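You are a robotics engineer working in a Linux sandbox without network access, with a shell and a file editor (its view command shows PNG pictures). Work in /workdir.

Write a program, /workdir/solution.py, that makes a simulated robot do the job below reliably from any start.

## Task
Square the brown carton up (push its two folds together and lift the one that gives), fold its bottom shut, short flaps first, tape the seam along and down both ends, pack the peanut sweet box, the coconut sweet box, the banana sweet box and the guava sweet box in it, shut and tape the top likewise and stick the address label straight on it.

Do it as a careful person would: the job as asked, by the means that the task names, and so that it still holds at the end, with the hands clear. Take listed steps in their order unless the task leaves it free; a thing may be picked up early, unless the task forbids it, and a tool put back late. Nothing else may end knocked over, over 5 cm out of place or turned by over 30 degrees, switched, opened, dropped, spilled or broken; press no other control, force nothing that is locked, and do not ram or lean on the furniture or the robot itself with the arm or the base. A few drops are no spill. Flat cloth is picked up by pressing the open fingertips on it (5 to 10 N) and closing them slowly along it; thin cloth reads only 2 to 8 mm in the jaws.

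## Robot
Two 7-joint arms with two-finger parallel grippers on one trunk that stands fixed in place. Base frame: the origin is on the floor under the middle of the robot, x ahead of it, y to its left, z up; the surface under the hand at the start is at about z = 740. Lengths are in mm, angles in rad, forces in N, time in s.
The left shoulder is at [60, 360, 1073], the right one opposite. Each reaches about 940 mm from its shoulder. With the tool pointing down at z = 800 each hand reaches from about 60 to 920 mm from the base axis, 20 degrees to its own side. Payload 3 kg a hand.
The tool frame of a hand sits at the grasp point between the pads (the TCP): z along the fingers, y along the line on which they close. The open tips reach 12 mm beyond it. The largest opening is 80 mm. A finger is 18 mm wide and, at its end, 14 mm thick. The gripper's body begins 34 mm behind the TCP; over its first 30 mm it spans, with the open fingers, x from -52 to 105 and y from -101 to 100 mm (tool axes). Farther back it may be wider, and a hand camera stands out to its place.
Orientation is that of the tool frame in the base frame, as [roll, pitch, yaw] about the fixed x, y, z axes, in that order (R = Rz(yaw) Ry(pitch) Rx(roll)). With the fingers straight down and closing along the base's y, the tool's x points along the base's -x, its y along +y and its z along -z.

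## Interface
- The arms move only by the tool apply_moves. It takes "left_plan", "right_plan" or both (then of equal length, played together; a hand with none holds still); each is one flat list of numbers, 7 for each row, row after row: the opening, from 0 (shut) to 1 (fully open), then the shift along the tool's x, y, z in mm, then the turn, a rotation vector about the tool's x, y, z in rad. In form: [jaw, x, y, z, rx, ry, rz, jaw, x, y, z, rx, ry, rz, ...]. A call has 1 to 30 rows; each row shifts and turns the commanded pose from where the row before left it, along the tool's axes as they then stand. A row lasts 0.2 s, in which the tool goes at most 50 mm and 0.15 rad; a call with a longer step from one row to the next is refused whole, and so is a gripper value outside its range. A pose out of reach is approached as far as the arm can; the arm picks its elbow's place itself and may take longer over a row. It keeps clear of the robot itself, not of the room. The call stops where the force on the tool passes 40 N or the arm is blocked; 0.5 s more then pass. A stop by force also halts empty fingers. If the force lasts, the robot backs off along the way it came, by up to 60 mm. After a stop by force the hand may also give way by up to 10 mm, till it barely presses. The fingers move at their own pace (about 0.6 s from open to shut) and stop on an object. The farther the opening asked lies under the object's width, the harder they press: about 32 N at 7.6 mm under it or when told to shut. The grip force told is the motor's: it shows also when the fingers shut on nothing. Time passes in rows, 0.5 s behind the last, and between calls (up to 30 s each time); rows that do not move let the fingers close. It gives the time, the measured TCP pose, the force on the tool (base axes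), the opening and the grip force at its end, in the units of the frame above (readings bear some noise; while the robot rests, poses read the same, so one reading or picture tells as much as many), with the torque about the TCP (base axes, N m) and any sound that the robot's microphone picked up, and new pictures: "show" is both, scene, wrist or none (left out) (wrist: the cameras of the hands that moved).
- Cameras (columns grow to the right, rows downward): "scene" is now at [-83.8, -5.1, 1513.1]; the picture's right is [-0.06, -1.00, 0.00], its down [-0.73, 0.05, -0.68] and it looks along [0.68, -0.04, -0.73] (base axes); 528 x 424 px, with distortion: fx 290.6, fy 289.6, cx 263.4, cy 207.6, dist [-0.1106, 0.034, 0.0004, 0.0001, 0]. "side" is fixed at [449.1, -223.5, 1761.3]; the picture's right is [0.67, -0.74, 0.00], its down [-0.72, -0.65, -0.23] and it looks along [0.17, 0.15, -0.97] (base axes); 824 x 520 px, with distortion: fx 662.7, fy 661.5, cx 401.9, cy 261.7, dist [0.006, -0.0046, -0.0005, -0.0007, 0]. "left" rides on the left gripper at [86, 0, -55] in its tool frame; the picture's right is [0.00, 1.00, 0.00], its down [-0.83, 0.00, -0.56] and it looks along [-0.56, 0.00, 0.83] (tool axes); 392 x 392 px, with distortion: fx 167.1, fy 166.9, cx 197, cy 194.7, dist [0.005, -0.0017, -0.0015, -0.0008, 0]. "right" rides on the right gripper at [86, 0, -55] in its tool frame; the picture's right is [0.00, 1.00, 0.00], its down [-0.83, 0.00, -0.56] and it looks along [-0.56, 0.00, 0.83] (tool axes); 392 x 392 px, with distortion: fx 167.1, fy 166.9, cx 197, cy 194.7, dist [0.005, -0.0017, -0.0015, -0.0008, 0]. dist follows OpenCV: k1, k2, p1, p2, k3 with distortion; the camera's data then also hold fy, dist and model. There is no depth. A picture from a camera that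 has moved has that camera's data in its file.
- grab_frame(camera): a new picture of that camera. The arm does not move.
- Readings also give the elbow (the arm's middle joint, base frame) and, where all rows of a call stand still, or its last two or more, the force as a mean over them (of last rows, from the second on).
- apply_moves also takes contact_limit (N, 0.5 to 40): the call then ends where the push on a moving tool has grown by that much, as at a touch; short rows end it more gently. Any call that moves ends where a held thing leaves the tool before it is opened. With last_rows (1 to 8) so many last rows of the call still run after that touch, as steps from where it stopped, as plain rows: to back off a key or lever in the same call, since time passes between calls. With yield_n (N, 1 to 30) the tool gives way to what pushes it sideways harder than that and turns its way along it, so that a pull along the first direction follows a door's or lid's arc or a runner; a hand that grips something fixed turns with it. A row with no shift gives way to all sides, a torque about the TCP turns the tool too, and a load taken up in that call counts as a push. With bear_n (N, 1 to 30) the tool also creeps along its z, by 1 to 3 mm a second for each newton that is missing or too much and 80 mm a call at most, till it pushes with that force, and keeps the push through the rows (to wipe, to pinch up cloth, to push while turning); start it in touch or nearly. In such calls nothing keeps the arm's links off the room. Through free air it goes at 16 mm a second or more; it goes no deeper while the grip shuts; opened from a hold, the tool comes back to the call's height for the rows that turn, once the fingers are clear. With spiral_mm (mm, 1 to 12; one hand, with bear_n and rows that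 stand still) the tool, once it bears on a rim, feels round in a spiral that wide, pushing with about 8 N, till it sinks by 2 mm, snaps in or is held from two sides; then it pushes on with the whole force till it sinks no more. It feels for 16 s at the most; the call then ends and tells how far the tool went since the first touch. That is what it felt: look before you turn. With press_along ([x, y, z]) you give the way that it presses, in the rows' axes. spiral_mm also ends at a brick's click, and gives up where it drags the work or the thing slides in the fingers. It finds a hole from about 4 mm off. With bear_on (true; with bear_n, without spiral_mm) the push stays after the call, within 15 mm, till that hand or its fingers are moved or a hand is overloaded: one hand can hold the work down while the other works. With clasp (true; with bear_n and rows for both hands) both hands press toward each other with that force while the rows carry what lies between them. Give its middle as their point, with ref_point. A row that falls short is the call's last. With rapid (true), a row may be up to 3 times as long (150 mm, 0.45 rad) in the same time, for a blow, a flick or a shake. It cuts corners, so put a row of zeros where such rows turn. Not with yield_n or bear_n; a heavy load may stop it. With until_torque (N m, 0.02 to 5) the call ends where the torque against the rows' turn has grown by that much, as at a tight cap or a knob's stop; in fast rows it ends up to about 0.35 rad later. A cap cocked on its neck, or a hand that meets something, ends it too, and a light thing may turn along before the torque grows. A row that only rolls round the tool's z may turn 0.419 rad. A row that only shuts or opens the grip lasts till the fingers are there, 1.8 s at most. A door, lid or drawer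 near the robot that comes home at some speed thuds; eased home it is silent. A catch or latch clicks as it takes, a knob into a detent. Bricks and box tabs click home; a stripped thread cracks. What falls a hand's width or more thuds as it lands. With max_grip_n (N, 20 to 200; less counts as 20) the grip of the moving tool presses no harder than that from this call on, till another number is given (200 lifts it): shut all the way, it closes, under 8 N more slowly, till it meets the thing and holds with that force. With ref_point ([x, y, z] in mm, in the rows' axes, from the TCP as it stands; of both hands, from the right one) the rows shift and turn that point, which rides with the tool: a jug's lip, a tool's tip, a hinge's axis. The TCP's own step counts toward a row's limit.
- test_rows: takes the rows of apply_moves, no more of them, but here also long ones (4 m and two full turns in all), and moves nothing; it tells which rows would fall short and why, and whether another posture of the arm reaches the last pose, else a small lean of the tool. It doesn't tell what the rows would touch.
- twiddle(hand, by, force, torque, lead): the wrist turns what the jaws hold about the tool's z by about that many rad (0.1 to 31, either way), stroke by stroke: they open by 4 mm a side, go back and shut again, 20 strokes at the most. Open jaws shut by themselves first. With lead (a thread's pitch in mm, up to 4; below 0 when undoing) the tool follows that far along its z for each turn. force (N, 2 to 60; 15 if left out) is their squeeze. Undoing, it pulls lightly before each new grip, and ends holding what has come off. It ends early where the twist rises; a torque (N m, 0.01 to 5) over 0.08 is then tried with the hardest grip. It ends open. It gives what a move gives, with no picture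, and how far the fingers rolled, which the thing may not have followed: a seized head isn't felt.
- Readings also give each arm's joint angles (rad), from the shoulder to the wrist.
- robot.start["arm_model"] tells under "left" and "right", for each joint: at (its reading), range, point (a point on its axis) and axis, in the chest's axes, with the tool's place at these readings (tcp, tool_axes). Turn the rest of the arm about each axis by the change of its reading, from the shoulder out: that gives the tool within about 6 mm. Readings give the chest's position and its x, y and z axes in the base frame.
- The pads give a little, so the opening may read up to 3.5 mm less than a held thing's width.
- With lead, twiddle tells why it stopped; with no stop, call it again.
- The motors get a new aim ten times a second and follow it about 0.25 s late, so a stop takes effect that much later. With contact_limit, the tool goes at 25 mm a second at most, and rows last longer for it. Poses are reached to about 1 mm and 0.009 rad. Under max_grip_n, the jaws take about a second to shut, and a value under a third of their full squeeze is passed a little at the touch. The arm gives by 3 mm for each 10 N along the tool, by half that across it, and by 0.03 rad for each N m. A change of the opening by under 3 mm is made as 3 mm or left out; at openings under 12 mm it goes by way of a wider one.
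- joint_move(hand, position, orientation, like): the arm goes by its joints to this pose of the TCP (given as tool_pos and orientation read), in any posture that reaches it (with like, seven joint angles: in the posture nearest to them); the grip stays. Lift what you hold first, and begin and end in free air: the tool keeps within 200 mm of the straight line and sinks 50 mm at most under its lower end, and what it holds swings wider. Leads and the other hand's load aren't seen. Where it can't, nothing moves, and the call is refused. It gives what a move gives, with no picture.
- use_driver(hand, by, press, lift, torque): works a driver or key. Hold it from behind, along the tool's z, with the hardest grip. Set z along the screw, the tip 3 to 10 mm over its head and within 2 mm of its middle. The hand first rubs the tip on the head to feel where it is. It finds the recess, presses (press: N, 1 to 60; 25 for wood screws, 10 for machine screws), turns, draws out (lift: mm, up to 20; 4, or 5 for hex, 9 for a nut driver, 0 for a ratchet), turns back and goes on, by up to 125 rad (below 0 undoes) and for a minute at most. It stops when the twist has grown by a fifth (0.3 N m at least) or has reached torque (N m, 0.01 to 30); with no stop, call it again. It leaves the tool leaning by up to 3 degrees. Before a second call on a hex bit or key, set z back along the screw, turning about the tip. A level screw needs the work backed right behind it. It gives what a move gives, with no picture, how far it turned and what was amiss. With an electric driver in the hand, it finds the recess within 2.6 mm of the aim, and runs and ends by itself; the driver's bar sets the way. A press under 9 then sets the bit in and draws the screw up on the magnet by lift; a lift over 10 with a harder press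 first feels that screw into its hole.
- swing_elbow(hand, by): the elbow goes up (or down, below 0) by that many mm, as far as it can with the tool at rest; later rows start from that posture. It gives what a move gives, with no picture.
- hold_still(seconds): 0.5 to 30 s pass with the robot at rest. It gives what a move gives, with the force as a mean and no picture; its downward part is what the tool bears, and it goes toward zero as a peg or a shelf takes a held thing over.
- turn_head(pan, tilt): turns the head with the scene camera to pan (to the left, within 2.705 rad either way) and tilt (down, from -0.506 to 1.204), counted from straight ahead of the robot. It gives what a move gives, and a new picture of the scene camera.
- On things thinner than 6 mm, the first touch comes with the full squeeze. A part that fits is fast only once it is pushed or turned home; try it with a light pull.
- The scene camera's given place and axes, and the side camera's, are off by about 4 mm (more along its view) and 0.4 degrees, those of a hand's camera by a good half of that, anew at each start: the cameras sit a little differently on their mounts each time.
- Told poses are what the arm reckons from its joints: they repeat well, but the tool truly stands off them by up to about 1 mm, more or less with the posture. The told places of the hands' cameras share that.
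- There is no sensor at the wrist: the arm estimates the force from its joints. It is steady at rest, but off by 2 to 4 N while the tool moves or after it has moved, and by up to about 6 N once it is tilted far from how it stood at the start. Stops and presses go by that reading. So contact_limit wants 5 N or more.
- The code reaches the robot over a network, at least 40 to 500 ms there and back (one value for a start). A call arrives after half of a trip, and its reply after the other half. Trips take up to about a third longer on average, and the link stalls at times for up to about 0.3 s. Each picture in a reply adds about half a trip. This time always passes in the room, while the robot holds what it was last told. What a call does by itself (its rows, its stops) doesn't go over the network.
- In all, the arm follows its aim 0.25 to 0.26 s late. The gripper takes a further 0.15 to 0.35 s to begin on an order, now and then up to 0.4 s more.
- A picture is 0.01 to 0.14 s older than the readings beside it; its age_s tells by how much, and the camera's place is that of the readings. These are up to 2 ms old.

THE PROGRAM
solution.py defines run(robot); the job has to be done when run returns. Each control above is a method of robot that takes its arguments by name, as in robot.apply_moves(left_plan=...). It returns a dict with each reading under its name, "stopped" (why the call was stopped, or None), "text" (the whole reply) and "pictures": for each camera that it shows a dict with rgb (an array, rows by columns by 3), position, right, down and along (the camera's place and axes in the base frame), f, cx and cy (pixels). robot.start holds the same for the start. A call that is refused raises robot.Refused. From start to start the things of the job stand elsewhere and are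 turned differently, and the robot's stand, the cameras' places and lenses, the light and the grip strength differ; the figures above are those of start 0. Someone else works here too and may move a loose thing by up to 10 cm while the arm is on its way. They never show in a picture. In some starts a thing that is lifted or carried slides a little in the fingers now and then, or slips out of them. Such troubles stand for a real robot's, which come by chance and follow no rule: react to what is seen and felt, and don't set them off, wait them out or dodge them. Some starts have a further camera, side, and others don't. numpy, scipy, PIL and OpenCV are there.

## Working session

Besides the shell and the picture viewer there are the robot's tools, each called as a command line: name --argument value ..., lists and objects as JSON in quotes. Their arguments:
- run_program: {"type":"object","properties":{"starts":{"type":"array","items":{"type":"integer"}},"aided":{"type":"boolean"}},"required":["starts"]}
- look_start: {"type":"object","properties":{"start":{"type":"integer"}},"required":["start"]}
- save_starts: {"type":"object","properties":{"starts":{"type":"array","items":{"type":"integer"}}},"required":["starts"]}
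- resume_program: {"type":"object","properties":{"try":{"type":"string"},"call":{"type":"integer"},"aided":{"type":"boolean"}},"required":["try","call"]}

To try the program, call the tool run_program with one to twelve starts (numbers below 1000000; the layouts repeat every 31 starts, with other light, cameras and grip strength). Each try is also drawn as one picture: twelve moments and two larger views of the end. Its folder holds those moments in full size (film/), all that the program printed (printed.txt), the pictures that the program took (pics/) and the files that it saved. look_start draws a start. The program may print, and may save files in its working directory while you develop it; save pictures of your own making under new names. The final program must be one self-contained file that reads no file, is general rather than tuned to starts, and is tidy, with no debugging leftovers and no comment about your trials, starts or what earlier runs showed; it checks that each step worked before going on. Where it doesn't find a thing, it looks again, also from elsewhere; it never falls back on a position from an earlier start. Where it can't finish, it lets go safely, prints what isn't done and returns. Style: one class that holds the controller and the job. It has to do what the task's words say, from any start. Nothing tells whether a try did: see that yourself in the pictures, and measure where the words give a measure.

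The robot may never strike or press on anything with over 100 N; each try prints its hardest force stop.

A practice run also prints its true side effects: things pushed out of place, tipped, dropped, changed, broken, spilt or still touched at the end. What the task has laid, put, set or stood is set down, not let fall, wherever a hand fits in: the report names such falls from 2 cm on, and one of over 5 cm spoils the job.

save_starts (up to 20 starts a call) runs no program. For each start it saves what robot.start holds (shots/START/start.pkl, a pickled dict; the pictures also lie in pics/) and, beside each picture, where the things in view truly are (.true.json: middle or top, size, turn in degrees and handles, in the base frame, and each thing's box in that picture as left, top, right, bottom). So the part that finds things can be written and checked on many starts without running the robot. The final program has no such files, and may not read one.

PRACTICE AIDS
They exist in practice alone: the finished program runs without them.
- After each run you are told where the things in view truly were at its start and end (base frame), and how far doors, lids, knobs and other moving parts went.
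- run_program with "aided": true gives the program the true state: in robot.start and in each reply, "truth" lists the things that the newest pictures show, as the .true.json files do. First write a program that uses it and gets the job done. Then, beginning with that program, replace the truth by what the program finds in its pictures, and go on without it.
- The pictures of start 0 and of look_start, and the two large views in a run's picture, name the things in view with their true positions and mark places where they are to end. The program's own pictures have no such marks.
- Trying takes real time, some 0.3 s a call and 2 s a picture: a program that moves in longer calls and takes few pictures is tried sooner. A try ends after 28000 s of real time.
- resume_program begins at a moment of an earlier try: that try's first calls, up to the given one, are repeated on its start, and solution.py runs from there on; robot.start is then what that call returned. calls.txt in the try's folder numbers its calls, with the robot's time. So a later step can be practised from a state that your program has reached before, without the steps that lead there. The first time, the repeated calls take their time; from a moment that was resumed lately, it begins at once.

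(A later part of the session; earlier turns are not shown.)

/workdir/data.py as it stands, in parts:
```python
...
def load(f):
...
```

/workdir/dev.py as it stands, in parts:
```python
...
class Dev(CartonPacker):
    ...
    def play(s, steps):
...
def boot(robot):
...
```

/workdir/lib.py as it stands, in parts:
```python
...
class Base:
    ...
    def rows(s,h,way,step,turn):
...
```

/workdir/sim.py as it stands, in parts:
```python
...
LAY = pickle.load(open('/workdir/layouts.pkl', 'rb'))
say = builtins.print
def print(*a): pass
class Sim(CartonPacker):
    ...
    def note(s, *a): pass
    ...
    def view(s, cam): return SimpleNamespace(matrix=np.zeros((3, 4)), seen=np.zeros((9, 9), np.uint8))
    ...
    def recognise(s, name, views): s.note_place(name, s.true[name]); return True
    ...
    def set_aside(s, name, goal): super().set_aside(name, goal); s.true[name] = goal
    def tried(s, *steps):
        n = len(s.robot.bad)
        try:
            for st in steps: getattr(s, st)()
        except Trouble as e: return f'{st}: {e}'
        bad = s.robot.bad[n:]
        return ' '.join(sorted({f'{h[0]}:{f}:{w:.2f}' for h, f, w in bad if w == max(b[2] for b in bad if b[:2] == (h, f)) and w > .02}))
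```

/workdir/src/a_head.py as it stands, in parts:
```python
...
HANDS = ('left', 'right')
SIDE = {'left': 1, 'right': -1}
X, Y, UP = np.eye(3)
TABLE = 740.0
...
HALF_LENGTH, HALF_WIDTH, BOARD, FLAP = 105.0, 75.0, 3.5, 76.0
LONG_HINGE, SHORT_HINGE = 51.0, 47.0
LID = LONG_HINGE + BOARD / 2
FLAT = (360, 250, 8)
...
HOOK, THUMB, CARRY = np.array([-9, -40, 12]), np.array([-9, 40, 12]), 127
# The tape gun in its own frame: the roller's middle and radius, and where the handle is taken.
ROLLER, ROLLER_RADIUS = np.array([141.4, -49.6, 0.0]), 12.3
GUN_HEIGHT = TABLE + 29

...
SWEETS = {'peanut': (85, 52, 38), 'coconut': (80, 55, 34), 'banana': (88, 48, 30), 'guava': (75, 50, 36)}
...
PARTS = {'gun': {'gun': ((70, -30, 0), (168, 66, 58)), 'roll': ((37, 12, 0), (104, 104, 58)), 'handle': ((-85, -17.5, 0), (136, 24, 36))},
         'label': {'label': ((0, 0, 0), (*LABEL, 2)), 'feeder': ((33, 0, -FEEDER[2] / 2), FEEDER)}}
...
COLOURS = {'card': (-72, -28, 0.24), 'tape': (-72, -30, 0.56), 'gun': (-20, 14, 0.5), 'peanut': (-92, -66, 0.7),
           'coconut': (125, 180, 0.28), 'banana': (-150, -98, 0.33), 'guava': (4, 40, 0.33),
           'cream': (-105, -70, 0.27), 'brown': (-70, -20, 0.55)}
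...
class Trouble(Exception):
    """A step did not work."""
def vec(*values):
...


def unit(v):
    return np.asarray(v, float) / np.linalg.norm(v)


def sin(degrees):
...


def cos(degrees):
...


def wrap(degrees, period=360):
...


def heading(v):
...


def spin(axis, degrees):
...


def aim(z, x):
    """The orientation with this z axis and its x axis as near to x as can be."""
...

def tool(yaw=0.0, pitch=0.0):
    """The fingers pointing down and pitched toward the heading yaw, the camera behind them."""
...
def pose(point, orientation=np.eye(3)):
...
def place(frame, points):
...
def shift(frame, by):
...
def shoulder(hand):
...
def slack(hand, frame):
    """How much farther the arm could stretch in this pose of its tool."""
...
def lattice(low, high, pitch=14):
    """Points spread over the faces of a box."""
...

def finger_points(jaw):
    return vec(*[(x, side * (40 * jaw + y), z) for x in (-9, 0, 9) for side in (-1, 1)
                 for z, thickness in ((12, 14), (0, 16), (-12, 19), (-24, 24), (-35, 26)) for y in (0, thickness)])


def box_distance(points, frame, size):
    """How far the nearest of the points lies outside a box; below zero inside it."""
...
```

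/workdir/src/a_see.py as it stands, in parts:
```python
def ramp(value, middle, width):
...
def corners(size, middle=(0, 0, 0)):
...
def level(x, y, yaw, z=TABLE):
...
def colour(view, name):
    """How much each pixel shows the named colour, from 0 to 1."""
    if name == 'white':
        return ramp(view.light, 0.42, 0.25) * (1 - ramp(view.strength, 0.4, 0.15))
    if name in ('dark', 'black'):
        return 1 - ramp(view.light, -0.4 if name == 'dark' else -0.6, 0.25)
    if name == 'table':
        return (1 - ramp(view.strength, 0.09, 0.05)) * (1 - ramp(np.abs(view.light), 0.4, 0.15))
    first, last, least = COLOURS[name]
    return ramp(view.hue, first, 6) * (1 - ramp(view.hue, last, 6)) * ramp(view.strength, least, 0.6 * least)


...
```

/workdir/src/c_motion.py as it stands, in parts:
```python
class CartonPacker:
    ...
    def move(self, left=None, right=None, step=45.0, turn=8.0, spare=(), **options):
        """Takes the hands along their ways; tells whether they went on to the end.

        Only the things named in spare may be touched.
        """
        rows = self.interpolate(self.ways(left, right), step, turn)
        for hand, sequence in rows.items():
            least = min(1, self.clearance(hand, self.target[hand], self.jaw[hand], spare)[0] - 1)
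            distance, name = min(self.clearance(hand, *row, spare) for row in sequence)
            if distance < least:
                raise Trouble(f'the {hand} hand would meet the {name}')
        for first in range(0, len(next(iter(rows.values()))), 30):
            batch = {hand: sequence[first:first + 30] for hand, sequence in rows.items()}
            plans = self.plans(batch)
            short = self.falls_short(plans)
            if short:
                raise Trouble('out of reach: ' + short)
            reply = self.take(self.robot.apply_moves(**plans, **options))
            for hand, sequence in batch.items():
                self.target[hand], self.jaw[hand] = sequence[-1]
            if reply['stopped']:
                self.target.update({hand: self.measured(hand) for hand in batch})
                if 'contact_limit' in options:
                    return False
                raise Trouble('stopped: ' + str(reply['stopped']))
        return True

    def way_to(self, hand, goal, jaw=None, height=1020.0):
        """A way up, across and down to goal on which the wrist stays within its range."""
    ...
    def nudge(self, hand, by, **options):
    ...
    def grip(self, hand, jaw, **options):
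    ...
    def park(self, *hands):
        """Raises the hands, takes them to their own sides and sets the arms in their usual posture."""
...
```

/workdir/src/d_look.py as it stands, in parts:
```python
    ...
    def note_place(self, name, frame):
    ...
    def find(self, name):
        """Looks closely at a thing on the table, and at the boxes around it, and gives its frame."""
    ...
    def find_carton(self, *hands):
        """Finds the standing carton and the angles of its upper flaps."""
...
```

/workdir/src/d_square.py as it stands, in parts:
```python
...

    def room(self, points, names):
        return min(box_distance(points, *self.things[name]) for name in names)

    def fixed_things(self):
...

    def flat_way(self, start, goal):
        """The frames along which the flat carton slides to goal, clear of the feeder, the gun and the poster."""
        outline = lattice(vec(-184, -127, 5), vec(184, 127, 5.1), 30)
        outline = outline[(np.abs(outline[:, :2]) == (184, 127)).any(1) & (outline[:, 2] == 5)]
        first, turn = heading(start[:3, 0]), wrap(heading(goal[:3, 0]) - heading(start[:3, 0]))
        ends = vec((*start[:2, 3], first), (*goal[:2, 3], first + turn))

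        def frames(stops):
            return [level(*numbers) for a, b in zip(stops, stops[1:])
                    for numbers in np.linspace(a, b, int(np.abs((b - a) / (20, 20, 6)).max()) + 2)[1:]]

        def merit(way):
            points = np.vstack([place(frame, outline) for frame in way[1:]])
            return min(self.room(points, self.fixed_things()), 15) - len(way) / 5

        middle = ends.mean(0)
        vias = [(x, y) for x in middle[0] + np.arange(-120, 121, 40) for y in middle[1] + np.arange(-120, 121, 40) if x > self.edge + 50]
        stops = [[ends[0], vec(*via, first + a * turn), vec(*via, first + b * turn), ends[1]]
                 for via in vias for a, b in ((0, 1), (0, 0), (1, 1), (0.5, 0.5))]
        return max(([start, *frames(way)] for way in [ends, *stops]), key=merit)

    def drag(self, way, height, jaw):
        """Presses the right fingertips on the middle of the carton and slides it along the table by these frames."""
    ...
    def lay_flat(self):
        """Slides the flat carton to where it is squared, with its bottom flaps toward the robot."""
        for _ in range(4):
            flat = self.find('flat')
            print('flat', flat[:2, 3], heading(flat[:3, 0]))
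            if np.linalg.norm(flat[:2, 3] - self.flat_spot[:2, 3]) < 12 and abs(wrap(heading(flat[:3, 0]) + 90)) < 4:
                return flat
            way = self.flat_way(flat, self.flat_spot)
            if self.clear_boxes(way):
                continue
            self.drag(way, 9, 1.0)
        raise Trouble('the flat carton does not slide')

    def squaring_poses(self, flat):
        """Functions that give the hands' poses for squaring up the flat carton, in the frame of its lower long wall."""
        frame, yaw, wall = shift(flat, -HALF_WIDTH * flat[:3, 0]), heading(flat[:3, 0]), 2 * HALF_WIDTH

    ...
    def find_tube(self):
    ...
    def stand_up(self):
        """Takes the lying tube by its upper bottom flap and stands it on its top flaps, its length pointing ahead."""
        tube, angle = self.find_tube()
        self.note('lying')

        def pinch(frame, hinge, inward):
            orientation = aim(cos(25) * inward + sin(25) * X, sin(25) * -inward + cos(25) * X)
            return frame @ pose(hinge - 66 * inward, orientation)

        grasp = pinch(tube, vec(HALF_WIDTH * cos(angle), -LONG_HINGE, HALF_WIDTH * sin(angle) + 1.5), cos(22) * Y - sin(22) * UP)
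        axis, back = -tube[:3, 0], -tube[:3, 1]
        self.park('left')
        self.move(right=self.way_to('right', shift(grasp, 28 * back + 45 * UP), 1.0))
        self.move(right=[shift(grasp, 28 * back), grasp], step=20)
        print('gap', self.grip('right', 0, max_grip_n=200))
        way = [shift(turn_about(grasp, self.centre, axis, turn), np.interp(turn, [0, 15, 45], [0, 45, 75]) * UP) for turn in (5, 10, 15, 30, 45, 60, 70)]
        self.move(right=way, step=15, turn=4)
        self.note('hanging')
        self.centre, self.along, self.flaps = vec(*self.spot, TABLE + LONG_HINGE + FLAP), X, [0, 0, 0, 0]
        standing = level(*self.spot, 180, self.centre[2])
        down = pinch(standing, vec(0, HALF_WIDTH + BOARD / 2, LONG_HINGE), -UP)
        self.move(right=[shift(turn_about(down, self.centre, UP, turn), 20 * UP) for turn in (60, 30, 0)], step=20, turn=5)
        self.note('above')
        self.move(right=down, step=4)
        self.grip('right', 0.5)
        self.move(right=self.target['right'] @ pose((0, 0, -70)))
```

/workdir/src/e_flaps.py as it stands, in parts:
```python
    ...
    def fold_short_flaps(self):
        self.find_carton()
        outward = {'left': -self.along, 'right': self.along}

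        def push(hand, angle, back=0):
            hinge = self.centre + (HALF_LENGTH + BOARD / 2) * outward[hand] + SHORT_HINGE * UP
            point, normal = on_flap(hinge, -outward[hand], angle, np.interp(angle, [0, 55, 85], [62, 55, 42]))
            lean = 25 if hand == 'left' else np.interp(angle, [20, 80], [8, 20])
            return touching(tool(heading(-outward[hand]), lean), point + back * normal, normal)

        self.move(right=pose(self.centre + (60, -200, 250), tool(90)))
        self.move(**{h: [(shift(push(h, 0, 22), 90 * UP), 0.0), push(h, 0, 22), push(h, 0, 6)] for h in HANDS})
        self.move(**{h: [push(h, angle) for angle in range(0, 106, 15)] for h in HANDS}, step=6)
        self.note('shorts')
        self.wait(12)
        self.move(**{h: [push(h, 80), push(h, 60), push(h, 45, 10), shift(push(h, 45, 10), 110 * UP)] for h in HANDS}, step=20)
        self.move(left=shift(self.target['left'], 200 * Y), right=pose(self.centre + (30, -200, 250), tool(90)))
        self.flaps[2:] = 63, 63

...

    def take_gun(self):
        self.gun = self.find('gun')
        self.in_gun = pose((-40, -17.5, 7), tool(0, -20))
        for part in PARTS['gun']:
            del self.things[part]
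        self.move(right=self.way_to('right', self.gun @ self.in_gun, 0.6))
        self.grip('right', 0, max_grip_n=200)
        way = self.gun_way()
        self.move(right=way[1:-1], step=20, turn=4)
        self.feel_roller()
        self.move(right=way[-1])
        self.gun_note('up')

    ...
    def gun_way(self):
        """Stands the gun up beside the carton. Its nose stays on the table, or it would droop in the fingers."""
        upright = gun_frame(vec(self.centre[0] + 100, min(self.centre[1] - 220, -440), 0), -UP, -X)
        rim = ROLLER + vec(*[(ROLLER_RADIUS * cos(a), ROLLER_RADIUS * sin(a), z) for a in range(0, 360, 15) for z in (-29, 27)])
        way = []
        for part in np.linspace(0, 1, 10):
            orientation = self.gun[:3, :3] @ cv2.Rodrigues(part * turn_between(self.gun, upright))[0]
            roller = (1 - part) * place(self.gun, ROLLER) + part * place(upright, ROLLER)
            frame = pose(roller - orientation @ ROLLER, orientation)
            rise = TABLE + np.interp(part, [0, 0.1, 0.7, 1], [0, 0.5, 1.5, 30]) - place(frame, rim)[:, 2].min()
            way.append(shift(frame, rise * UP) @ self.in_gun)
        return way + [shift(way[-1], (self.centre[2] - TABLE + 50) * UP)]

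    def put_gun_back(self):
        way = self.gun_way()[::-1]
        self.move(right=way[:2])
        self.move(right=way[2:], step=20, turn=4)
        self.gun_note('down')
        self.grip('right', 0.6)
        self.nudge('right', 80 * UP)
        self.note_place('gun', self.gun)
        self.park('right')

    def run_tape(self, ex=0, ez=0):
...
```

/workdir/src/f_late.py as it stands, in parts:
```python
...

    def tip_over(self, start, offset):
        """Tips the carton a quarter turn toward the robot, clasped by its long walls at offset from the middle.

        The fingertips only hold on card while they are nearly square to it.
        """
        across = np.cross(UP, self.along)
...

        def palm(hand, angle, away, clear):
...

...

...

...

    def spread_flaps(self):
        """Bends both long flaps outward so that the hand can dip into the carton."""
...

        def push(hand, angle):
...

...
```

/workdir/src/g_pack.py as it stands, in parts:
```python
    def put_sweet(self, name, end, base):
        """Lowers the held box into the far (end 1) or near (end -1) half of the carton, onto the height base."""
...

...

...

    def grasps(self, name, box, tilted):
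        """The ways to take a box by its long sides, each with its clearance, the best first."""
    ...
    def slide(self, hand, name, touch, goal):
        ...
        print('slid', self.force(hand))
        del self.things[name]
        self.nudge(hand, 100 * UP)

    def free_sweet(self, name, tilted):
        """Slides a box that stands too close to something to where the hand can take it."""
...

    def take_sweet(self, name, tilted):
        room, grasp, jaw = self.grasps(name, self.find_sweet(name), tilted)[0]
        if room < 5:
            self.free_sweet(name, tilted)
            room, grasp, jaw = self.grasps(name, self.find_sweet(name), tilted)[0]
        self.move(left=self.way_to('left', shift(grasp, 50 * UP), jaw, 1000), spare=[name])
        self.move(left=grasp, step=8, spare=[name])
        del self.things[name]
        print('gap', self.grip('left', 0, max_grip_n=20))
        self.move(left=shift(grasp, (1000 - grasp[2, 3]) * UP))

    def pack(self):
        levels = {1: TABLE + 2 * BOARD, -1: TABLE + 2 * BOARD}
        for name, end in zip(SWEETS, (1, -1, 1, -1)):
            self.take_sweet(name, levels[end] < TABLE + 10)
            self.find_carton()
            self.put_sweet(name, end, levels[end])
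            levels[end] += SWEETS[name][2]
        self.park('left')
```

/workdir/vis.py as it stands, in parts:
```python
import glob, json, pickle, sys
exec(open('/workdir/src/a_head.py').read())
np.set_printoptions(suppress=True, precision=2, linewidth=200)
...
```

```bash
cd /workdir; python3 - <<'E'
p='src/f_late.py'; s=open(p).read()
old=s[s.index("    def tip_over"):s.index("    def spread_flaps")]
new='''    def palm(self, hand, quarter, angle, away, clear):
        """The pose in which a hand clasps the carton by its long wall, at angle into its first or second quarter turn.

        The fingertips only hold on card while they are nearly square to it.
        """
        start, lean, along, up = ((180, -10, -55, 33), (270, 11, -40, 45))[quarter]
        across = np.cross(UP, self.along)
        inward = -SIDE[hand] * across
        outline = vec(*[(x, 0, z) for x in (-108.5, 108.5) for z in (-LID, LONG_HINGE + FLAP)])
        orientation = spin(across, start + angle) @ aim(cos(lean) * inward - sin(lean) * UP, UP)
        middle = vec(*self.centre[:2], TABLE + clear - (outline @ spin(Y, start + angle).T)[:, 2].min())
        point = middle + spin(across, angle) @ (along * self.along + up * UP) - inward * (HALF_WIDTH + BOARD + away)
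        return pose(point - orientation @ vec(9 * np.sign(lean), 0, 12), orientation)

    def turn_over(self):
        """Tips the carton away from the robot in two quarter turns."""
        def both(*stages, **options):
            self.move(**{hand: [self.palm(hand, quarter, *stage) for stage in stages] for hand in HANDS}, **options)

        self.find_carton()
        for quarter in (0, 1):
            self.move(**{hand: (self.palm(hand, quarter, 0, 40, 60), 0.65) for hand in HANDS})
            both((0, 25, 0), (0, 10, 0))
            both((0, -5, 0), step=3)
            self.note('clasped')
            both(*[(angle, -5, 10) for angle in range(0, 91, 10)], step=15, turn=5)
            self.note('tipped')
            both((90, -5, 0), (90, 4, 0), step=3)
            both((90, 20, 0), (90, 40, 60))
        self.park(*HANDS)
        self.centre[2], self.flaps = TABLE + LID, [10, 10, 0, 0]
        self.find_carton()

'''
s=s.replace(old,new); open(p,'w').write(s)

p='src/e_flaps.py'; s=open(p).read()
s=s.replace("np.interp(angle, [20, 80], [8, 20])","np.interp(angle, [0, 20, 80], [2, 8, 20])")
s=s.replace("""        self.move(right=pose(self.centre + (60, -200, 250), tool(90)))
        self.move(**{h: [(shift(push(h, 0, 22), 90 * UP), 0.0), push(h, 0, 22), push(h, 0, 6)] for h in HANDS})
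""","""        start, aside = dict(zip(HANDS, np.minimum(self.flaps[2:], 0))), -130 * np.cross(UP, self.along) + 50 * UP
        self.move(right=pose(self.centre + (60, -200, 250), tool(90)))
        self.move(**{h: [(shift(push(h, start[h], 20), 90 * UP if h == 'left' else aside), 0.0), push(h, start[h], 20)] for h in HANDS})
        self.move(**{h: push(h, start[h], 6) for h in HANDS}, step=15)
""")
s=s.replace("push(h, 45, 10), shift(push(h, 45, 10), 110 * UP)] for h in HANDS}, step=20)","push(h, 45, 10), shift(push(h, 45, 10), 70 * UP)] for h in HANDS}, step=20)")
s=s.replace("""        self.gun = self.find('gun')
        self.in_gun = pose((-40, -17.5, 7), tool(0, -20))
        for part in PARTS['gun']:
            del self.things[part]
        self.move(right=self.way_to('right', self.gun @ self.in_gun, 0.6))
        self.grip('right', 0, max_grip_n=200)
""","""        self.gun = self.gun_home = self.find('gun')
        self.in_gun = pose(GUN_GRIP, tool(0, -10))
        missing = 25 - slack('right', self.gun @ self.in_gun)
        if missing > 0:
            self.shift_gun(shift(self.gun, 1.2 * missing * unit((shoulder('right') - self.gun[:3, 3]) * (1, 1, 0))))
        self.grip_gun(self.in_gun)
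""")
s=s.replace("""    def take_gun(self):
""","""    def grip_gun(self, in_gun):
        self.move(right=self.way_to('right', shift(self.gun @ in_gun, 45 * UP), 0.6))
        self.move(right=self.gun @ in_gun, step=10, spare=PARTS['gun'])
        self.grip('right', 0, max_grip_n=200, spare=PARTS['gun'])
        for part in PARTS['gun']:
            del self.things[part]

    def release_gun(self):
        self.grip('right', 0.6)
        self.nudge('right', 60 * UP)
        self.note_place('gun', self.gun)

    def shift_gun(self, goal):
        \"\"\"Slides the lying gun with the fingers leaning forward, in which pose they reach farther.\"\"\"
        in_gun = pose(GUN_GRIP, tool(0, 15))
        self.grip_gun(in_gun)
        self.move(right=goal @ in_gun, step=10)
        self.gun = goal
        self.release_gun()

    def take_gun(self):
""")
s=s.replace("""        self.grip('right', 0.6)
        self.nudge('right', 80 * UP)
        self.note_place('gun', self.gun)
        self.park('right')
""","""        self.release_gun()
        if np.linalg.norm(self.gun[:3, 3] - self.gun_home[:3, 3]) > 15:
            self.gun = self.find('gun')
            self.shift_gun(self.gun_home)
        self.park('right')
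""")
s=s.replace("vec(self.centre[0] + 100, min(self.centre[1] - 220, -440), 0)","vec(max(600, self.edge + 50), min(self.centre[1] - 200, -420), 0)")
s=s.replace("        self.note('shorts')\n","        self.note('shorts')\n")
open(p,'w').write(s)

p='src/a_head.py'; s=open(p).read()
s=s.replace("ROLLER, ROLLER_RADIUS = np.array([141.4, -49.6, 0.0]), 12.3\n","ROLLER, ROLLER_RADIUS, GUN_GRIP = np.array([141.4, -49.6, 0.0]), 12.3, (-40, -17.5, 7)\n")
s=s.replace("def finger_points(jaw):",'''def footprint(frame, length, width):
    """Points that fill a rectangle on the table."""
    xs, ys = (np.linspace(-half, half, int(half // 14) + 2) for half in (length / 2, width / 2))
    return place(level(*frame[:2, 3], heading(frame[:3, 0]), TABLE + 10), [(x, y, 0) for x in xs for y in ys])


def finger_points(jaw):''')
open(p,'w').write(s)

p='src/d_square.py'; s=open(p).read()
old=s[s.index("    def room("):s.index("    def flat_way(")]
new='''    def room(self, points):
        """How far the points stay from the feeder, the gun and the poster."""
        return min(box_distance(points, *box) for name, box in self.things.items() if name not in SWEETS)

    def in_the_way(self, points):
        return [name for name in self.loose if box_distance(points, *self.things[name]) < 8]

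    def choose_spots(self):
        """Settles where the carton stands and where it is squared up: in reach, and with few boxes in the way."""
        def merit(points, spare_reach):
            return min(self.room(points), spare_reach, 20) - 4 * len(self.in_the_way(points))

        def standing(x, y):
            self.centre = vec(x, y, 0)
            palms = [place(self.palm(hand, quarter, angle, away, 0), self.hand_points[::3]) for hand in HANDS
                     for quarter, angle, away in ((0, 0, 25), (0, 0, 0), (1, 0, 0), (1, 45, 0), (1, 90, 0), (1, 90, 20))]
            points = np.vstack([footprint(level(x, y, 0), 240, 190), footprint(level(x, y, 0), 190, 250), *palms])
            return merit(points, 815 - np.hypot(x - 5, y - 360)) - abs(x - max(560, self.edge + 110)) / 20, (x, y), points

        def lying(x, y):
            flat = level(x, y, -90)
            _, left, right, opened = self.squaring_poses(flat)
            poses = [entry for pair in ((left(-115, 1), right(267, 4)), *map(opened, (35, 50, 95))) for entry in zip(HANDS, pair)]
            tube = vec(max(x, 565), y + HALF_WIDTH - CARRY)
            points = np.vstack([footprint(shift(flat, -10 * Y), 440, 260), *[place(frame, self.hand_points[::3]) for _, frame in poses],
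                                *[footprint(level(*at, 0), 260, 240) for at in np.linspace(tube, self.spot, 3)]])
            effort = np.linalg.norm(flat[:2, 3] - self.places['flat'][:2, 3]) / 50 + 6 * (x < 560)
            return merit(np.vstack([points, standing_points]), min(slack(*entry) for entry in poses)) - effort, flat, points

        self.along, least = X, max(535, self.edge + 85)
        _, self.spot, standing_points = max((standing(x, y) for x in least + vec(0, 15, 30, 50) for y in range(-240, -59, 15)), key=first)
        xs = np.arange(max(440, self.edge + 85), max(600, self.edge + 161), 25)
        _, self.flat_spot, points = max((lying(x, y) for x in xs for y in range(-380, -119, 20)), key=first)
        self.reserved = np.vstack([points, standing_points])
        print('spots', self.flat_spot[:2, 3], self.spot, self.room(points), self.room(standing_points), self.in_the_way(self.reserved))

'''
s=s.replace(old,new).replace("self.room(points, self.fixed_things())","self.room(points)")
s=s.replace("""            print('flat', flat[:2, 3], heading(flat[:3, 0]))
            if np.linalg.norm(flat[:2, 3] - self.flat_spot[:2, 3]) < 12 and abs(wrap(heading(flat[:3, 0]) + 90)) < 4:
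                return flat
            way = self.flat_way(flat, self.flat_spot)
            if self.clear_boxes(way):
                continue
            self.drag(way, 9, 1.0)
""","""            way = self.flat_way(flat, self.flat_spot)
            needed = np.vstack([self.reserved, *[footprint(frame, 370, 260) for frame in way[2::2]]])
            if self.in_the_way(needed):
                self.clear_boxes(np.vstack([needed, footprint(flat, 370, 260)]), self.in_the_way(needed))
            elif np.linalg.norm(flat[:2, 3] - self.flat_spot[:2, 3]) < 12 and abs(wrap(heading(flat[:3, 0]) + 90)) < 4:
                return flat
            else:
                self.drag(way, 9, 1.0)
""").replace("""        for _ in range(4):
            flat = self.find('flat')""","""        for _ in range(8):
            flat = self.find('flat')""")
s=s.replace("""        tube, angle = self.find_tube()
        self.note('lying')
""","""        tube, angle = self.find_tube()
        if tube[0, 3] < 555:
            self.park('left')
            self.drag([level(*tube[:2, 3], self.tube_yaw), level(575, tube[1, 3], -90)], 2 * BOARD + 2 * HALF_WIDTH * sin(angle), 1.0)
            self.centre[0] = 575
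            tube, angle = self.find_tube()
        self.note('lying')
""")
s=s.replace("first, turn = heading(start","yaw, turn = heading(start").replace("(*start[:2, 3], first), (*goal[:2, 3], first + turn)","(*start[:2, 3], yaw), (*goal[:2, 3], yaw + turn)").replace("first + a * turn","yaw + a * turn").replace("first + b * turn","yaw + b * turn")
s=s.rstrip('\n')+'\n\n'
open(p,'w').write(s)

p='src/a_head.py'; s=open(p).read()
s=s.replace("def unit(v):","def first(entry):\n    return entry[0]\n\n\ndef unit(v):")
open(p,'w').write(s)
p='src/c_motion.py'; s=open(p).read()
s=s.replace("for first in range(0, len(next(iter(rows.values()))), 30):","for index in range(0, len(next(iter(rows.values()))), 30):").replace("sequence[first:first + 30]","sequence[index:index + 30]")
open(p,'w').write(s)
p='src/a_see.py'; s=open(p).read()
s=s.replace("first, last, least = COLOURS[name]","low, high, least = COLOURS[name]").replace("ramp(view.hue, first, 6) * (1 - ramp(view.hue, last, 6))","ramp(view.hue, low, 6) * (1 - ramp(view.hue, high, 6))")
open(p,'w').write(s)

p='src/g_pack.py'; s=open(p).read()
old=s[s.index("    def take_sweet("):s.index("    def pack(")]
new='''    def take_sweet(self, name, tilted):
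        """Picks a box up with the left hand and gives the hand's pose in the box's frame."""
        for _ in range(6):
            box = self.find(name)
            room, grasp, jaw = self.grasps(name, box, tilted)[0]
            if room < 5:
                self.free_sweet(name, tilted)
                continue
            self.move(left=self.way_to('left', shift(grasp, 70 * UP), jaw, 980), spare=[name])
            if not self.recognise(name, [self.view('left')]) or np.linalg.norm(self.places[name][:3, 3] - box[:3, 3]) > 6:
                continue
            self.move(left=grasp, step=8, spare=[name])
            del self.things[name]
            gap = self.grip('left', 0, max_grip_n=20)
            print('gap', gap)
            if abs(gap + 1 - SWEETS[name][1]) < 4:
                self.move(left=shift(grasp, 110 * UP))
                return np.linalg.inv(box) @ grasp
            self.grip('left', jaw)
            self.nudge('left', 110 * UP)
            self.note_place(name, box)
        raise Trouble(f'the {name} sweet box cannot be picked up')

    def free_place(self, name, needed):
        """The nearest place beside the needed points from which a box can easily be taken again."""
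        size, now = SWEETS[name], self.places[name]
        outline = lattice(-vec(*size) / 2, vec(*size) / 2)
        others = [thing for other, thing in self.things.items() if other != name]
        places = [level(x, y, yaw, now[2, 3]) for x in np.arange(self.edge + 60, 850, 25)
                  for y in np.arange(-150, self.left_edge - 65, 25) for yaw in (0, -45, -90, -135)]
        places.sort(key=lambda frame: np.linalg.norm(frame[:3, 3] - now[:3, 3]))
        for gap in (40, 25, 12):
            for frame in places:
                if (min(box_distance(place(frame, outline), *thing) for thing in others) > gap and box_distance(needed, frame, size) > 25
                        and all(self.grasps(name, frame, tilted)[0][0] > min(gap, 14) for tilted in (False, True))):
                    return frame
        raise Trouble(f'there is no free place for the {name} sweet box')

    def set_aside(self, name, goal):
        in_box = self.take_sweet(name, False)
        down = self.grasps(name, goal, False)[0][1]
        self.move(left=self.way_to('left', shift(down, 60 * UP), height=880))
        self.move(left=down, step=8)
        self.grip('left', (SWEETS[name][1] + 14) / 80)
        self.nudge('left', 80 * UP)
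        self.note_place(name, down @ np.linalg.inv(in_box))

    def clear_boxes(self, needed, names):
        """Sets the boxes aside that lie where the carton needs room, the one that is easiest to take first."""
        self.park('right')
        while names:
            name = max(names, key=lambda name: self.grasps(name, self.places[name], False)[0][0])
            names.remove(name)
            self.set_aside(name, self.free_place(name, needed))
        self.park('left')

'''
s=s.replace(old,new)
s=s.replace("""        del self.things[name]
        self.nudge(hand, 100 * UP)
""","""        self.nudge(hand, 100 * UP, spare=[name])
        self.note_place(name, goal @ np.linalg.inv(touch) @ self.places[name])
""")
s=s.replace("""            self.take_sweet(name, levels[end] < TABLE + 10)
            self.find_carton()
""","""            self.take_sweet(name, levels[end] < TABLE + 10)
            self.loose.remove(name)
            self.find_carton('right')
""")
s=s.replace("""    def put_sweet(""","""    def put_sweet(""").rstrip('\n')+'\n'
open(p,'w').write(s)

open('src/y_run.py','w').write('''
    # ---------------------------------------------------------------- the job

    def steps(self):
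        return ['survey', 'choose_spots', 'square_up', 'stand_up', 'fold_short_flaps', 'fold_long_flaps', 'tape', 'turn_over',
                'spread_flaps', 'pack', 'fold_short_flaps', 'fold_long_flaps', 'tape', 'take_label', 'stick_label']
''')
E
cat > /tmp/m4.py <<'E'
import os; os.chdir('/workdir'); import sys; sys.path.insert(0,'.')
exec(open('sim.py').read())
for n in map(int,sys.argv[2:]) if len(sys.argv)>2 else range(31):
    s=Sim(LAY[n]); out=[]; t=time.time(); moved=[]
    sa=s.set_aside; s.set_aside=lambda a,b:(moved.append(a[:2]),sa(a,b))
    fs=s.free_sweet; s.free_sweet=lambda a,b:(moved.append('~'+a[:2]),fs(a,b))
    for st in s.steps()[:int(sys.argv[1])]:
        r=s.tried(st)
        if st=='choose_spots': info=f"{s.flat_spot[:2,3]} {vec(*s.spot)} room {s.room(s.reserved):.0f}"
        if r: out.append(st[:10]+'> '+r)
        if r.startswith(st+':'): break
    say(n,info,moved,out,'%.0fs'%(time.time()-t))
E
time python3 /tmp/m4.py 4
```

```text
0 [ 591. -280.] [ 556. -210.] room 20 [] ['stand_up> r:grip:0.09 r:stand_up:0.13'] 2s
1 [ 635. -240.] [600. -90.] room 22 ['pe'] ['square_up> square_up: the peanut sweet box cannot be picked up'] 2s
2 [ 604. -240.] [ 594. -165.] room 23 [] [] 2s
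3 [ 637. -300.] [ 587. -180.] room 35 ['pe'] ['square_up> square_up: the peanut sweet box cannot be picked up'] 2s
4 [ 587. -160.] [ 567. -150.] room 21 [] [] 2s
5 [ 606. -320.] [ 535. -240.] room -7 [] ['square_up> square_up: the left hand would meet the feeder'] 1s
6 [ 718. -200.] [ 643. -120.] room 14 [] ['square_up> square_up: the left hand would meet the banana'] 2s
7 [ 581. -280.] [ 535. -225.] room 27 [] ['stand_up> r:grip:0.06 r:stand_up:0.17'] 2s
8 [ 635. -300.] [ 615. -135.] room 26 ['pe'] ['square_up> square_up: the peanut sweet box cannot be picked up'] 2s
9 [ 689. -200.] [ 639. -105.] room 20 [] [] 2s
10 [ 583. -120.] [ 550. -105.] room 19 ['pe'] ['square_up> square_up: the peanut sweet box cannot be picked up'] 2s
11 [ 612. -180.] [ 567. -195.] room 21 ['gu'] ['square_up> square_up: the guava sweet box cannot be picked up'] 2s
12 [ 612. -240.] [ 567. -195.] room 29 [] [] 2s
13 [ 602. -300.] [ 535. -225.] room 21 ['pe'] ['square_up> square_up: the peanut sweet box cannot be picked up'] 2s
14 [ 635. -300.] [ 585. -180.] room 32 ['pe'] ['square_up> square_up: the peanut sweet box cannot be picked up'] 2s
15 [ 581. -360.] [ 550. -210.] room 44 ['pe'] ['square_up> square_up: the peanut sweet box cannot be picked up'] 2s
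16 [ 587. -340.] [ 567. -195.] room 22 ['pe'] ['square_up> square_up: the peanut sweet box cannot be picked up'] 2s
17 [ 658. -260.] [ 583. -180.] room 33 ['ba'] ['square_up> square_up: the banana sweet box cannot be picked up'] 2s
18 [ 656. -280.] [ 596. -165.] room 20 [] ['stand_up> r:grip:0.08 r:stand_up:0.09'] 2s
19 [ 660. -260.] [585. -60.] room 10 ['pe'] ['square_up> square_up: the peanut sweet box cannot be picked up'] 2s
20 [ 612. -320.] [ 567. -195.] room 22 ['ba'] ['square_up> square_up: the banana sweet box cannot be picked up'] 2s
21 [ 566. -280.] [ 550. -210.] room 24 ['ba'] ['square_up> square_up: the banana sweet box cannot be picked up'] 2s
22 [ 581. -200.] [ 550. -195.] room 19 [] ['stand_up> r:stand_up:0.05'] 2s
23 [ 656. -260.] [ 596. -165.] room 20 ['pe'] ['square_up> square_up: the peanut sweet box cannot be picked up'] 2s
24 [ 565. -160.] [ 535. -210.] room -8 ['pe'] ['square_up> square_up: the peanut sweet box cannot be picked up'] 3s
25 [ 560. -260.] [ 550. -210.] room 25 [] ['stand_up> r:grip:0.05 r:stand_up:0.15'] 2s
26 [ 590. -300.] [ 535. -240.] room -9 [] ['square_up> square_up: the left hand would meet the feeder'] 2s
27 [ 662. -260.] [ 602. -150.] room 51 ['ba'] ['square_up> square_up: the banana sweet box cannot be picked up'] 2s
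28 [ 658. -120.] [613. -90.] room 21 ['pe'] ['square_up> square_up: the peanut sweet box cannot be picked up'] 3s
29 [ 710. -200.] [ 635. -120.] room 30 [] ['square_up> square_up: the left hand would meet the banana'] 1s
30 [ 583. -300.] [ 550. -240.] room -0 [] ['stand_up> r:grip:0.15 r:stand_up:0.22'] 2s
real	1m2.827s
user	1m2.480s
sys	0m0.133s
```

```bash
cd /workdir; python3 - <<'E'
p='sim.py'; s=open(p).read()
s=s.replace("    def tried(s","""    def take_sweet(s, name, tilted):
        s.width = SWEETS[name][1] - 1; r = super().take_sweet(name, tilted); return r
    width = 0
    def gap(s, hand): return s.width if s.jaw[hand] == 0 and hand == 'left' else super().gap(hand)
    def tried(s""").replace("        except Trouble as e: return f'{st}: {e}'","        except Trouble as e:\n            import traceback; return f'{st}: {e} ' + '<'.join(f'{f.name}:{f.line[:50]}' for f in traceback.extract_tb(e.__traceback__)[-2:-1])")
open(p,'w').write(s)
E
cat > /tmp/m5.py <<'E'
import os; os.chdir('/workdir'); import sys; sys.path.insert(0,'.')
exec(open('sim.py').read())
ims=[]
for n in map(int,sys.argv[1:]):
    s=Sim(LAY[n]); s.tried('survey','choose_spots')
    im=np.full((330,560,3),255,np.uint8); px=lambda p:np.int32(np.c_[(550-p[:,1])*.4,(1000-p[:,0])*.4])
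    for p,z in zip(px(s.reserved),s.reserved[:,2]):
        if z<830: cv2.circle(im,p.tolist(),1,(200,200,200) if z<760 else (255,170,120),-1)
    for k,(f,sz) in s.things.items():
        if k!='poster': cv2.polylines(im,[cv2.convexHull(px(place(f,corners(sz))))],True,(0,0,200) if k in SWEETS else (0,0,0))
        if k not in SWEETS:
            for p in s.reserved:
                if box_distance(p[None],f,sz)<5: cv2.circle(im,px(p[None])[0].tolist(),2,(255,0,255),-1)
    cv2.polylines(im,[cv2.convexHull(px(place(s.places['flat'],corners(FLAT))))],True,(0,120,0))
    cv2.line(im,(0,int((1000-s.edge)*.4)),(560,int((1000-s.edge)*.4)),(0,0,0)); cv2.putText(im,str(n),(5,20),0,.6,0)
    ims.append(im)
while len(ims)%2: ims.append(im*0)
cv2.imwrite('v/m.png',np.vstack([np.hstack(ims[i:i+2]) for i in range(0,len(ims),2)]))
E
python3 /tmp/m5.py 5 24 26 30 6 19
```

```text
(no output)
```

View /workdir/v/m.png

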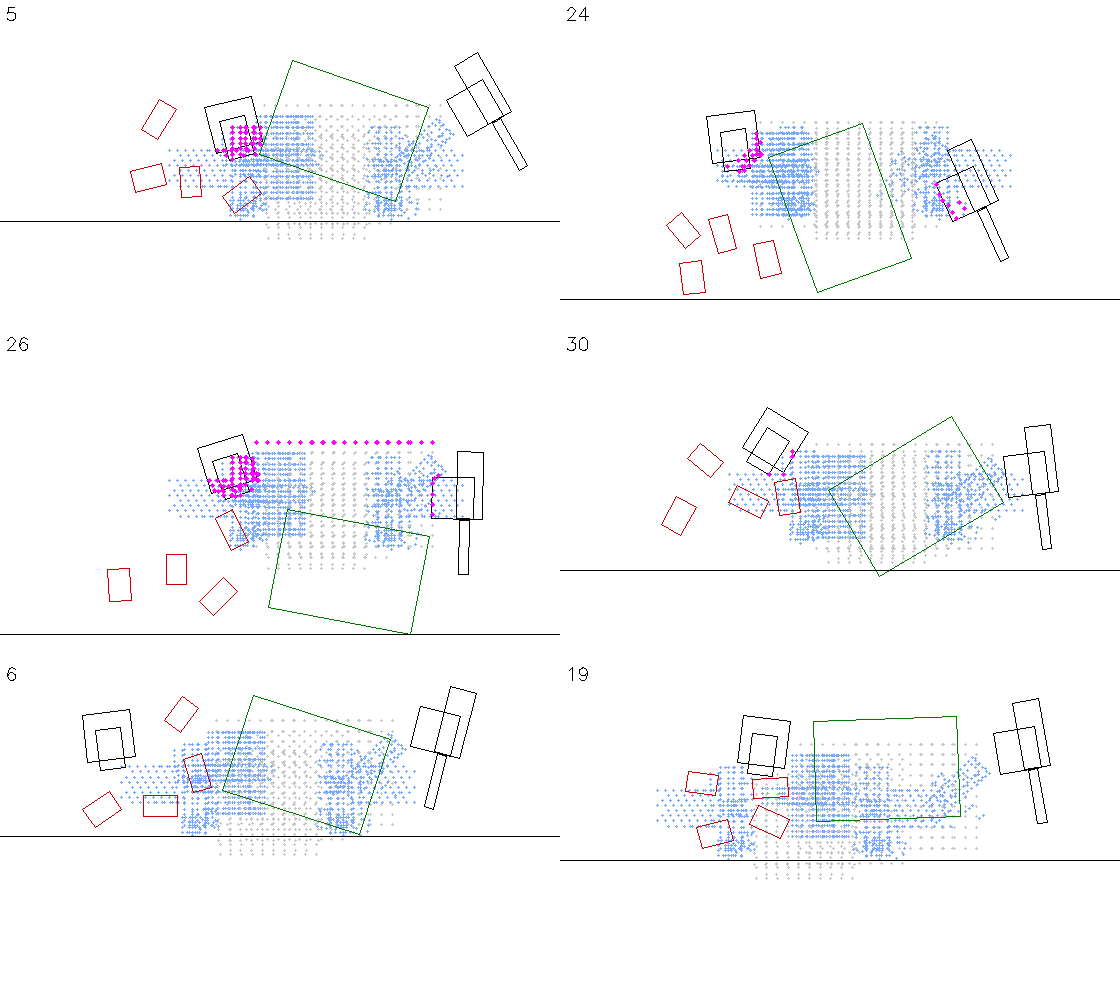

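```bash
cd /workdir; sed -i 's/((180, -10, -55, 33), (270, 11, -40, 45))\[quarter\]/((180, -10, -55, 33), (270, 12, -63, 45))[quarter]/' src/f_late.py
sed -i 's/both((0, -5, 0), step=3)/both((0, press, 0), step=3)/; s/both(\*\[(angle, -5, 10) for angle/both(*[(angle, press, 10) for angle/; s/both((90, -5, 0), (90, 4, 0), step=3)/both((90, press, 0), (90, 4, 0), step=3)/; s/for quarter in (0, 1):/for quarter, press in ((0, -5), (1, -7)):/' src/f_late.py
cat > exp/g3.py <<'E'

def run(robot):
    s = boot(robot); s.edge = 396; s.mounts = {h: [] for h in HANDS}; s.things = {}; s.flaps = [90] * 4; s.centre[2] = 867
    s.play(['turn_over', 'spread_flaps'])
E
python3 -c "
import pickle,glob
ck=pickle.load(open(glob.glob('/workdir/runs/058*')[0]+'/ck.pkl','rb')); print({k:v[0] for k,v in ck.items()})"; ./mk exp/g3.py 058 turn_over
```

```text
{'park': 305, 'turn_over': 308, 'trouble': 319}
try 058_start22 call 308 ['308 408.6 s joint_move\n']
```

resume_program --try "058_start22" --call 308 --aided true

```text
start 22: the program crashed; ended at 409 s after 0 calls; force stops 0; side effects: none; picture: runs/082_start22/film.png
truly, at the start (base frame, mm): brown carton middle [556.0, -105.0, 742.0], turned -90.0 degrees; peanut sweet box middle [448.0, 73.0, 759.0], turned -55.0 degrees; brown carton inside top [512.0, -105.0, 818.0], turned -90.0 degrees; coconut sweet box middle [478.0, 246.0, 757.0], turned -126.0 degrees; banana sweet box middle [556.0, 143.0, 755.0], turned -169.0 degrees; guava sweet box middle [770.0, 1.0, 758.0], turned 15.0 degrees; address label middle [713.0, 110.0, 815.0], turned -90.0 degrees; brown carton back top flap middle [644.0, -256.0, 751.0], turned to 0.0 degrees (shut 90.0, open 0.0); brown carton back wall middle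 [555.0, -255.0, 751.0], turned to 178.0 degrees (shut 90.0, open 0.0); label feeder middle [746.0, 110.0, 777.0], turned -90.0 degrees; brown carton back bottom flap middle [466.0, -255.0, 751.0], turned to 0.0 degrees (shut 90.0, open 0.0); brown carton front top flap middle [645.0, -106.0, 742.0], turned to 0.0 degrees (shut 90.0, open 0.0); brown carton left top flap middle [641.0, -76.0, 748.0], turned to 0.0 degrees (shut 90.0, open 0.0); brown carton left wall middle [556.0, -75.0, 748.0], turned to 2.0 degrees (shut 90.0, open 0.0); brown carton front bottom flap middle [467.0, -105.0, 742.0], turned to 0.0 degrees (shut 90.0, open 0.0); red tape gun middle [614.0, -566.0, 769.0], turned 10.0 degrees
truly, at the end (base frame, mm): brown carton middle [556.0, -152.0, 866.0], turned -179.0 degrees; peanut sweet box middle [448.0, 73.0, 759.0], turned -55.0 degrees; brown carton inside top [557.0, -229.0, 911.0], turned -179.0 degrees; coconut sweet box middle [478.0, 246.0, 757.0], turned -126.0 degrees; banana sweet box middle [556.0, 143.0, 755.0], turned -169.0 degrees; guava sweet box middle [770.0, 1.0, 758.0], turned 15.0 degrees; address label middle [713.0, 110.0, 815.0], turned -90.0 degrees; brown carton back bottom flap middle [552.0, -268.0, 917.0], turned to 90.3 degrees (shut 90.0, open 0.0); brown carton back wall middle [553.0, -306.0, 866.0], turned to 92.5 degrees (shut 90.0, open 0.0); brown carton right bottom flap middle [486.0, -232.0, 913.0], turned to 90.0 degrees (shut 90.0, open 0.0); brown carton right wall middle [447.0, -231.0, 866.0], turned to 87.5 degrees (shut 90.0, open 0.0); brown carton front bottom flap middle [557.0, -190.0, 917.0], turned to 90.3 degrees (shut 90.0, open 0.0); brown carton left bottom flap middle [623.0,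 -226.0, 913.0], turned to 90.0 degrees (shut 90.0, open 0.0); brown carton back top flap middle [553.0, -303.0, 778.0], turned to 3.9 degrees (shut 90.0, open 0.0); brown carton right top flap middle [447.0, -231.0, 782.0], turned to 0.0 degrees (shut 90.0, open 0.0); red tape gun middle [613.0, -567.0, 769.0], turned 10.0 degrees
truly, parts that move: brown carton back top flap turns from 90 (shut) to 0 (open) degrees: 0 at the start, 0 to 3.9 on the way, 3.9 at the end; brown carton back wall turns from 90 (shut) to 0 (open) degrees: 178 at the start, 92.5 to 178 on the way, 92.5 at the end; brown carton back bottom flap turns from 90 (shut) to 0 (open) degrees: 0 at the start, 0 to 90.3 on the way, 90.3 at the end; brown carton front top flap turns from 90 (shut) to 0 (open) degrees: 0 at the start, 0 to 0 on the way, 0 at the end; brown carton left top flap turns from 90 (shut) to 0 (open) degrees: 0 at the start, 0 to 0 on the way, 0 at the end; brown carton left wall turns from 90 (shut) to 0 (open) degrees: 2 at the start, 2 to 2 on the way, 2 at the end; brown carton front bottom flap turns from 90 (shut) to 0 (open) degrees: 0 at the start, 0 to 90.3 on the way, 90.3 at the end; brown carton right bottom flap turns from 90 (shut) to 0 (open) degrees: 90 at the start, 90 to 90 on the way, 90 at the end
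Traceback (most recent call last):
  File "solution.py", line 1384, in run
    s = boot(robot); s.edge = 396; s.mounts = {h: [] for h in HANDS}; s.things = {}; s.flaps = [90] * 4; s.centre[2] = 867
                                                                                                         ^^^^^^^^
AttributeError: 'Dev' object has no attribute 'centre'
```

```bash
cd /workdir; sed -i 's/s.centre\[2\] = 867/s.centre = vec(550, -220, 867); s.along = X/' exp/g3.py; ./mk exp/g3.py 058 turn_over
```

```text
try 058_start22 call 308 ['308 408.6 s joint_move\n']
```

resume_program --try "058_start22" --call 308 --aided true

```text
start 22: the program ran to its end; ended at 466 s after 51 calls; force stops 0; side effects: none; picture: runs/083_start22/film.png
truly, at the start (base frame, mm): brown carton middle [556.0, -105.0, 742.0], turned -90.0 degrees; peanut sweet box middle [448.0, 73.0, 759.0], turned -55.0 degrees; brown carton inside top [512.0, -105.0, 818.0], turned -90.0 degrees; coconut sweet box middle [478.0, 246.0, 757.0], turned -126.0 degrees; banana sweet box middle [556.0, 143.0, 755.0], turned -169.0 degrees; guava sweet box middle [770.0, 1.0, 758.0], turned 15.0 degrees; address label middle [713.0, 110.0, 815.0], turned -90.0 degrees; brown carton back top flap middle [644.0, -256.0, 751.0], turned to 0.0 degrees (shut 90.0, open 0.0); brown carton back wall middle [555.0, -255.0, 751.0], turned to 178.0 degrees (shut 90.0, open 0.0); label feeder middle [746.0, 110.0, 777.0], turned -90.0 degrees; brown carton back bottom flap middle [466.0, -255.0, 751.0], turned to 0.0 degrees (shut 90.0, open 0.0); brown carton front top flap middle [645.0, -106.0, 742.0], turned to 0.0 degrees (shut 90.0, open 0.0); brown carton left top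 flap middle [641.0, -76.0, 748.0], turned to 0.0 degrees (shut 90.0, open 0.0); brown carton left wall middle [556.0, -75.0, 748.0], turned to 2.0 degrees (shut 90.0, open 0.0); brown carton front bottom flap middle [467.0, -105.0, 742.0], turned to 0.0 degrees (shut 90.0, open 0.0); red tape gun middle [614.0, -566.0, 769.0], turned 10.0 degrees
truly, at the end (base frame, mm): brown carton middle [549.0, -152.0, 792.0], turned 1.0 degrees; peanut sweet box middle [448.0, 73.0, 759.0], turned -55.0 degrees; brown carton inside top [550.0, -228.0, 748.0], turned 1.0 degrees; coconut sweet box middle [478.0, 246.0, 757.0], turned -126.0 degrees; banana sweet box middle [556.0, 143.0, 755.0], turned -169.0 degrees; guava sweet box middle [770.0, 1.0, 758.0], turned 15.0 degrees; address label middle [713.0, 110.0, 815.0], turned -90.0 degrees; brown carton front top flap middle [549.0, -126.0, 871.0], turned to -42.0 degrees (shut 90.0, open 0.0); brown carton back top flap middle [558.0, -331.0, 871.0], turned to -42.4 degrees (shut 90.0, open 0.0); brown carton left top flap middle [447.0, -230.0, 877.0], turned to 0.2 degrees (shut 90.0, open 0.0); brown carton right top flap middle [660.0, -227.0, 877.0], turned to 0.0 degrees (shut 90.0, open 0.0); brown carton back wall middle [558.0, -305.0, 792.0], turned to 92.5 degrees (shut 90.0, open 0.0); brown carton left wall middle [447.0, -230.0, 792.0], turned to 87.5 degrees (shut 90.0, open 0.0); red tape gun middle [613.0, -567.0, 769.0], turned 10.0 degrees; brown carton front bottom flap middle [550.0, -190.0, 742.0], turned to 90.2 degrees (shut 90.0, open 0.0); brown carton back bottom flap middle [557.0, -267.0, 742.0], turned to 90.2 degrees (shut 90.0, open 0.0)
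truly, parts that move: brown carton back top flap turns from 90 (shut) to 0 (open) degrees: 0 at the start, -76.8 to 8.2 on the way, -42.4 at the end; brown carton back wall turns from 90 (shut) to 0 (open) degrees: 178 at the start, 92.5 to 178 on the way, 92.5 at the end; brown carton back bottom flap turns from 90 (shut) to 0 (open) degrees: 0 at the start, 0 to 90.3 on the way, 90.2 at the end; brown carton front top flap turns from 90 (shut) to 0 (open) degrees: 0 at the start, -76.2 to 6 on the way, -42 at the end; brown carton left top flap turns from 90 (shut) to 0 (open) degrees: 0 at the start, 0 to 0.2 on the way, 0.2 at the end; brown carton left wall turns from 90 (shut) to 0 (open) degrees: 2 at the start, 2 to 87.5 on the way, 87.5 at the end; brown carton front bottom flap turns from 90 (shut) to 0 (open) degrees: 0 at the start, 0 to 90.3 on the way, 90.2 at the end; brown carton right bottom flap turns from 90 (shut) to 0 (open) degrees: 90 at the start, 90 to 90 on the way, 90 at the end
STEP turn_over call 308 t 409
  #312 carton 0.89 [ 552.16 -229.08  867.  ] yaw 0.0 [127. 127. 107. 108.] | err [-2.14 -0.08  0.8 ] -1.2 th=88 kB=90 kt=4 fB=90 ft=1 lB=90 rB=90
 #319 t=418 clasped: c=[ 556. -229.  866.] x=[-1. -0.  0.] z=[-0.  0. -1.] th=87.5 kB=90 kt=4 fB=90 ft=1 lB=90 rB=90 rt=0 Fl[1.5 9.8 0.1] Fr[ -1.6 -11.3  -1.4] 
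 #322 t=422 tipped: c=[ 554. -229.  855.] x=[-0. -0.  1.] z=[-1.  0. -0.] th=87.5 kB=90 kt=4 fB=90 ft=1 lt=0 rB=90 rt=0 Fl[ 1.8  7.6 -2.5] Fr[-1.5 -9.  -0.5] 
 #333 t=432 clasped: c=[ 554. -227.  849.] x=[ 0.   -0.03  1.  ] z=[-1.   -0.01 -0.  ] th=87.5 kB=90 kt=8 fB=90 ft=6 lt=0 rB=90 rt=0 Fl[ 1.7 13.   1.6] Fr[ -1.4 -13.3   0.2] 
 #336 t=436 tipped: c=[ 554. -229.  801.] x=[ 1.   -0.02  0.  ] z=[-0.    0.01  1.  ] th=87.5 kB=90 kt=8 fB=90 ft=6 lB=90 rB=90 rt=0 Fl[-0.2 10.8 -1.3] Fr[  1.3 -10.   -0.9] 
  #347 carton 0.92 [ 554.29 -228.61  792.75] yaw 1.0 [3. 4. 7. 3.] | err [0.32 0.24 0.52] 1.9 th=88 kB=90 kt=4 fB=90 ft=2 lt=0 rt=0
STEP spread_flaps call 347 t 450
 #352 t=458 spread: c=[ 554. -228.  792.] x=[ 1.    0.01 -0.  ] z=[0. 0. 1.] th=87.5 kB=90 kt=-77 fB=90 ft=-76 lt=0 rt=0 Fl[ 2.1 -4.1  5.3] Fr[-2.5  1.8  4.2] 
  #359 carton 0.90 [ 551.59 -232.44  792.75] yaw 1.5 [-40. -39.   5.   1.] | err [-1.94 -3.95  0.52] 0.7 th=88 kB=90 kt=-42 fB=90 ft=-42 lt=0 rt=0
```

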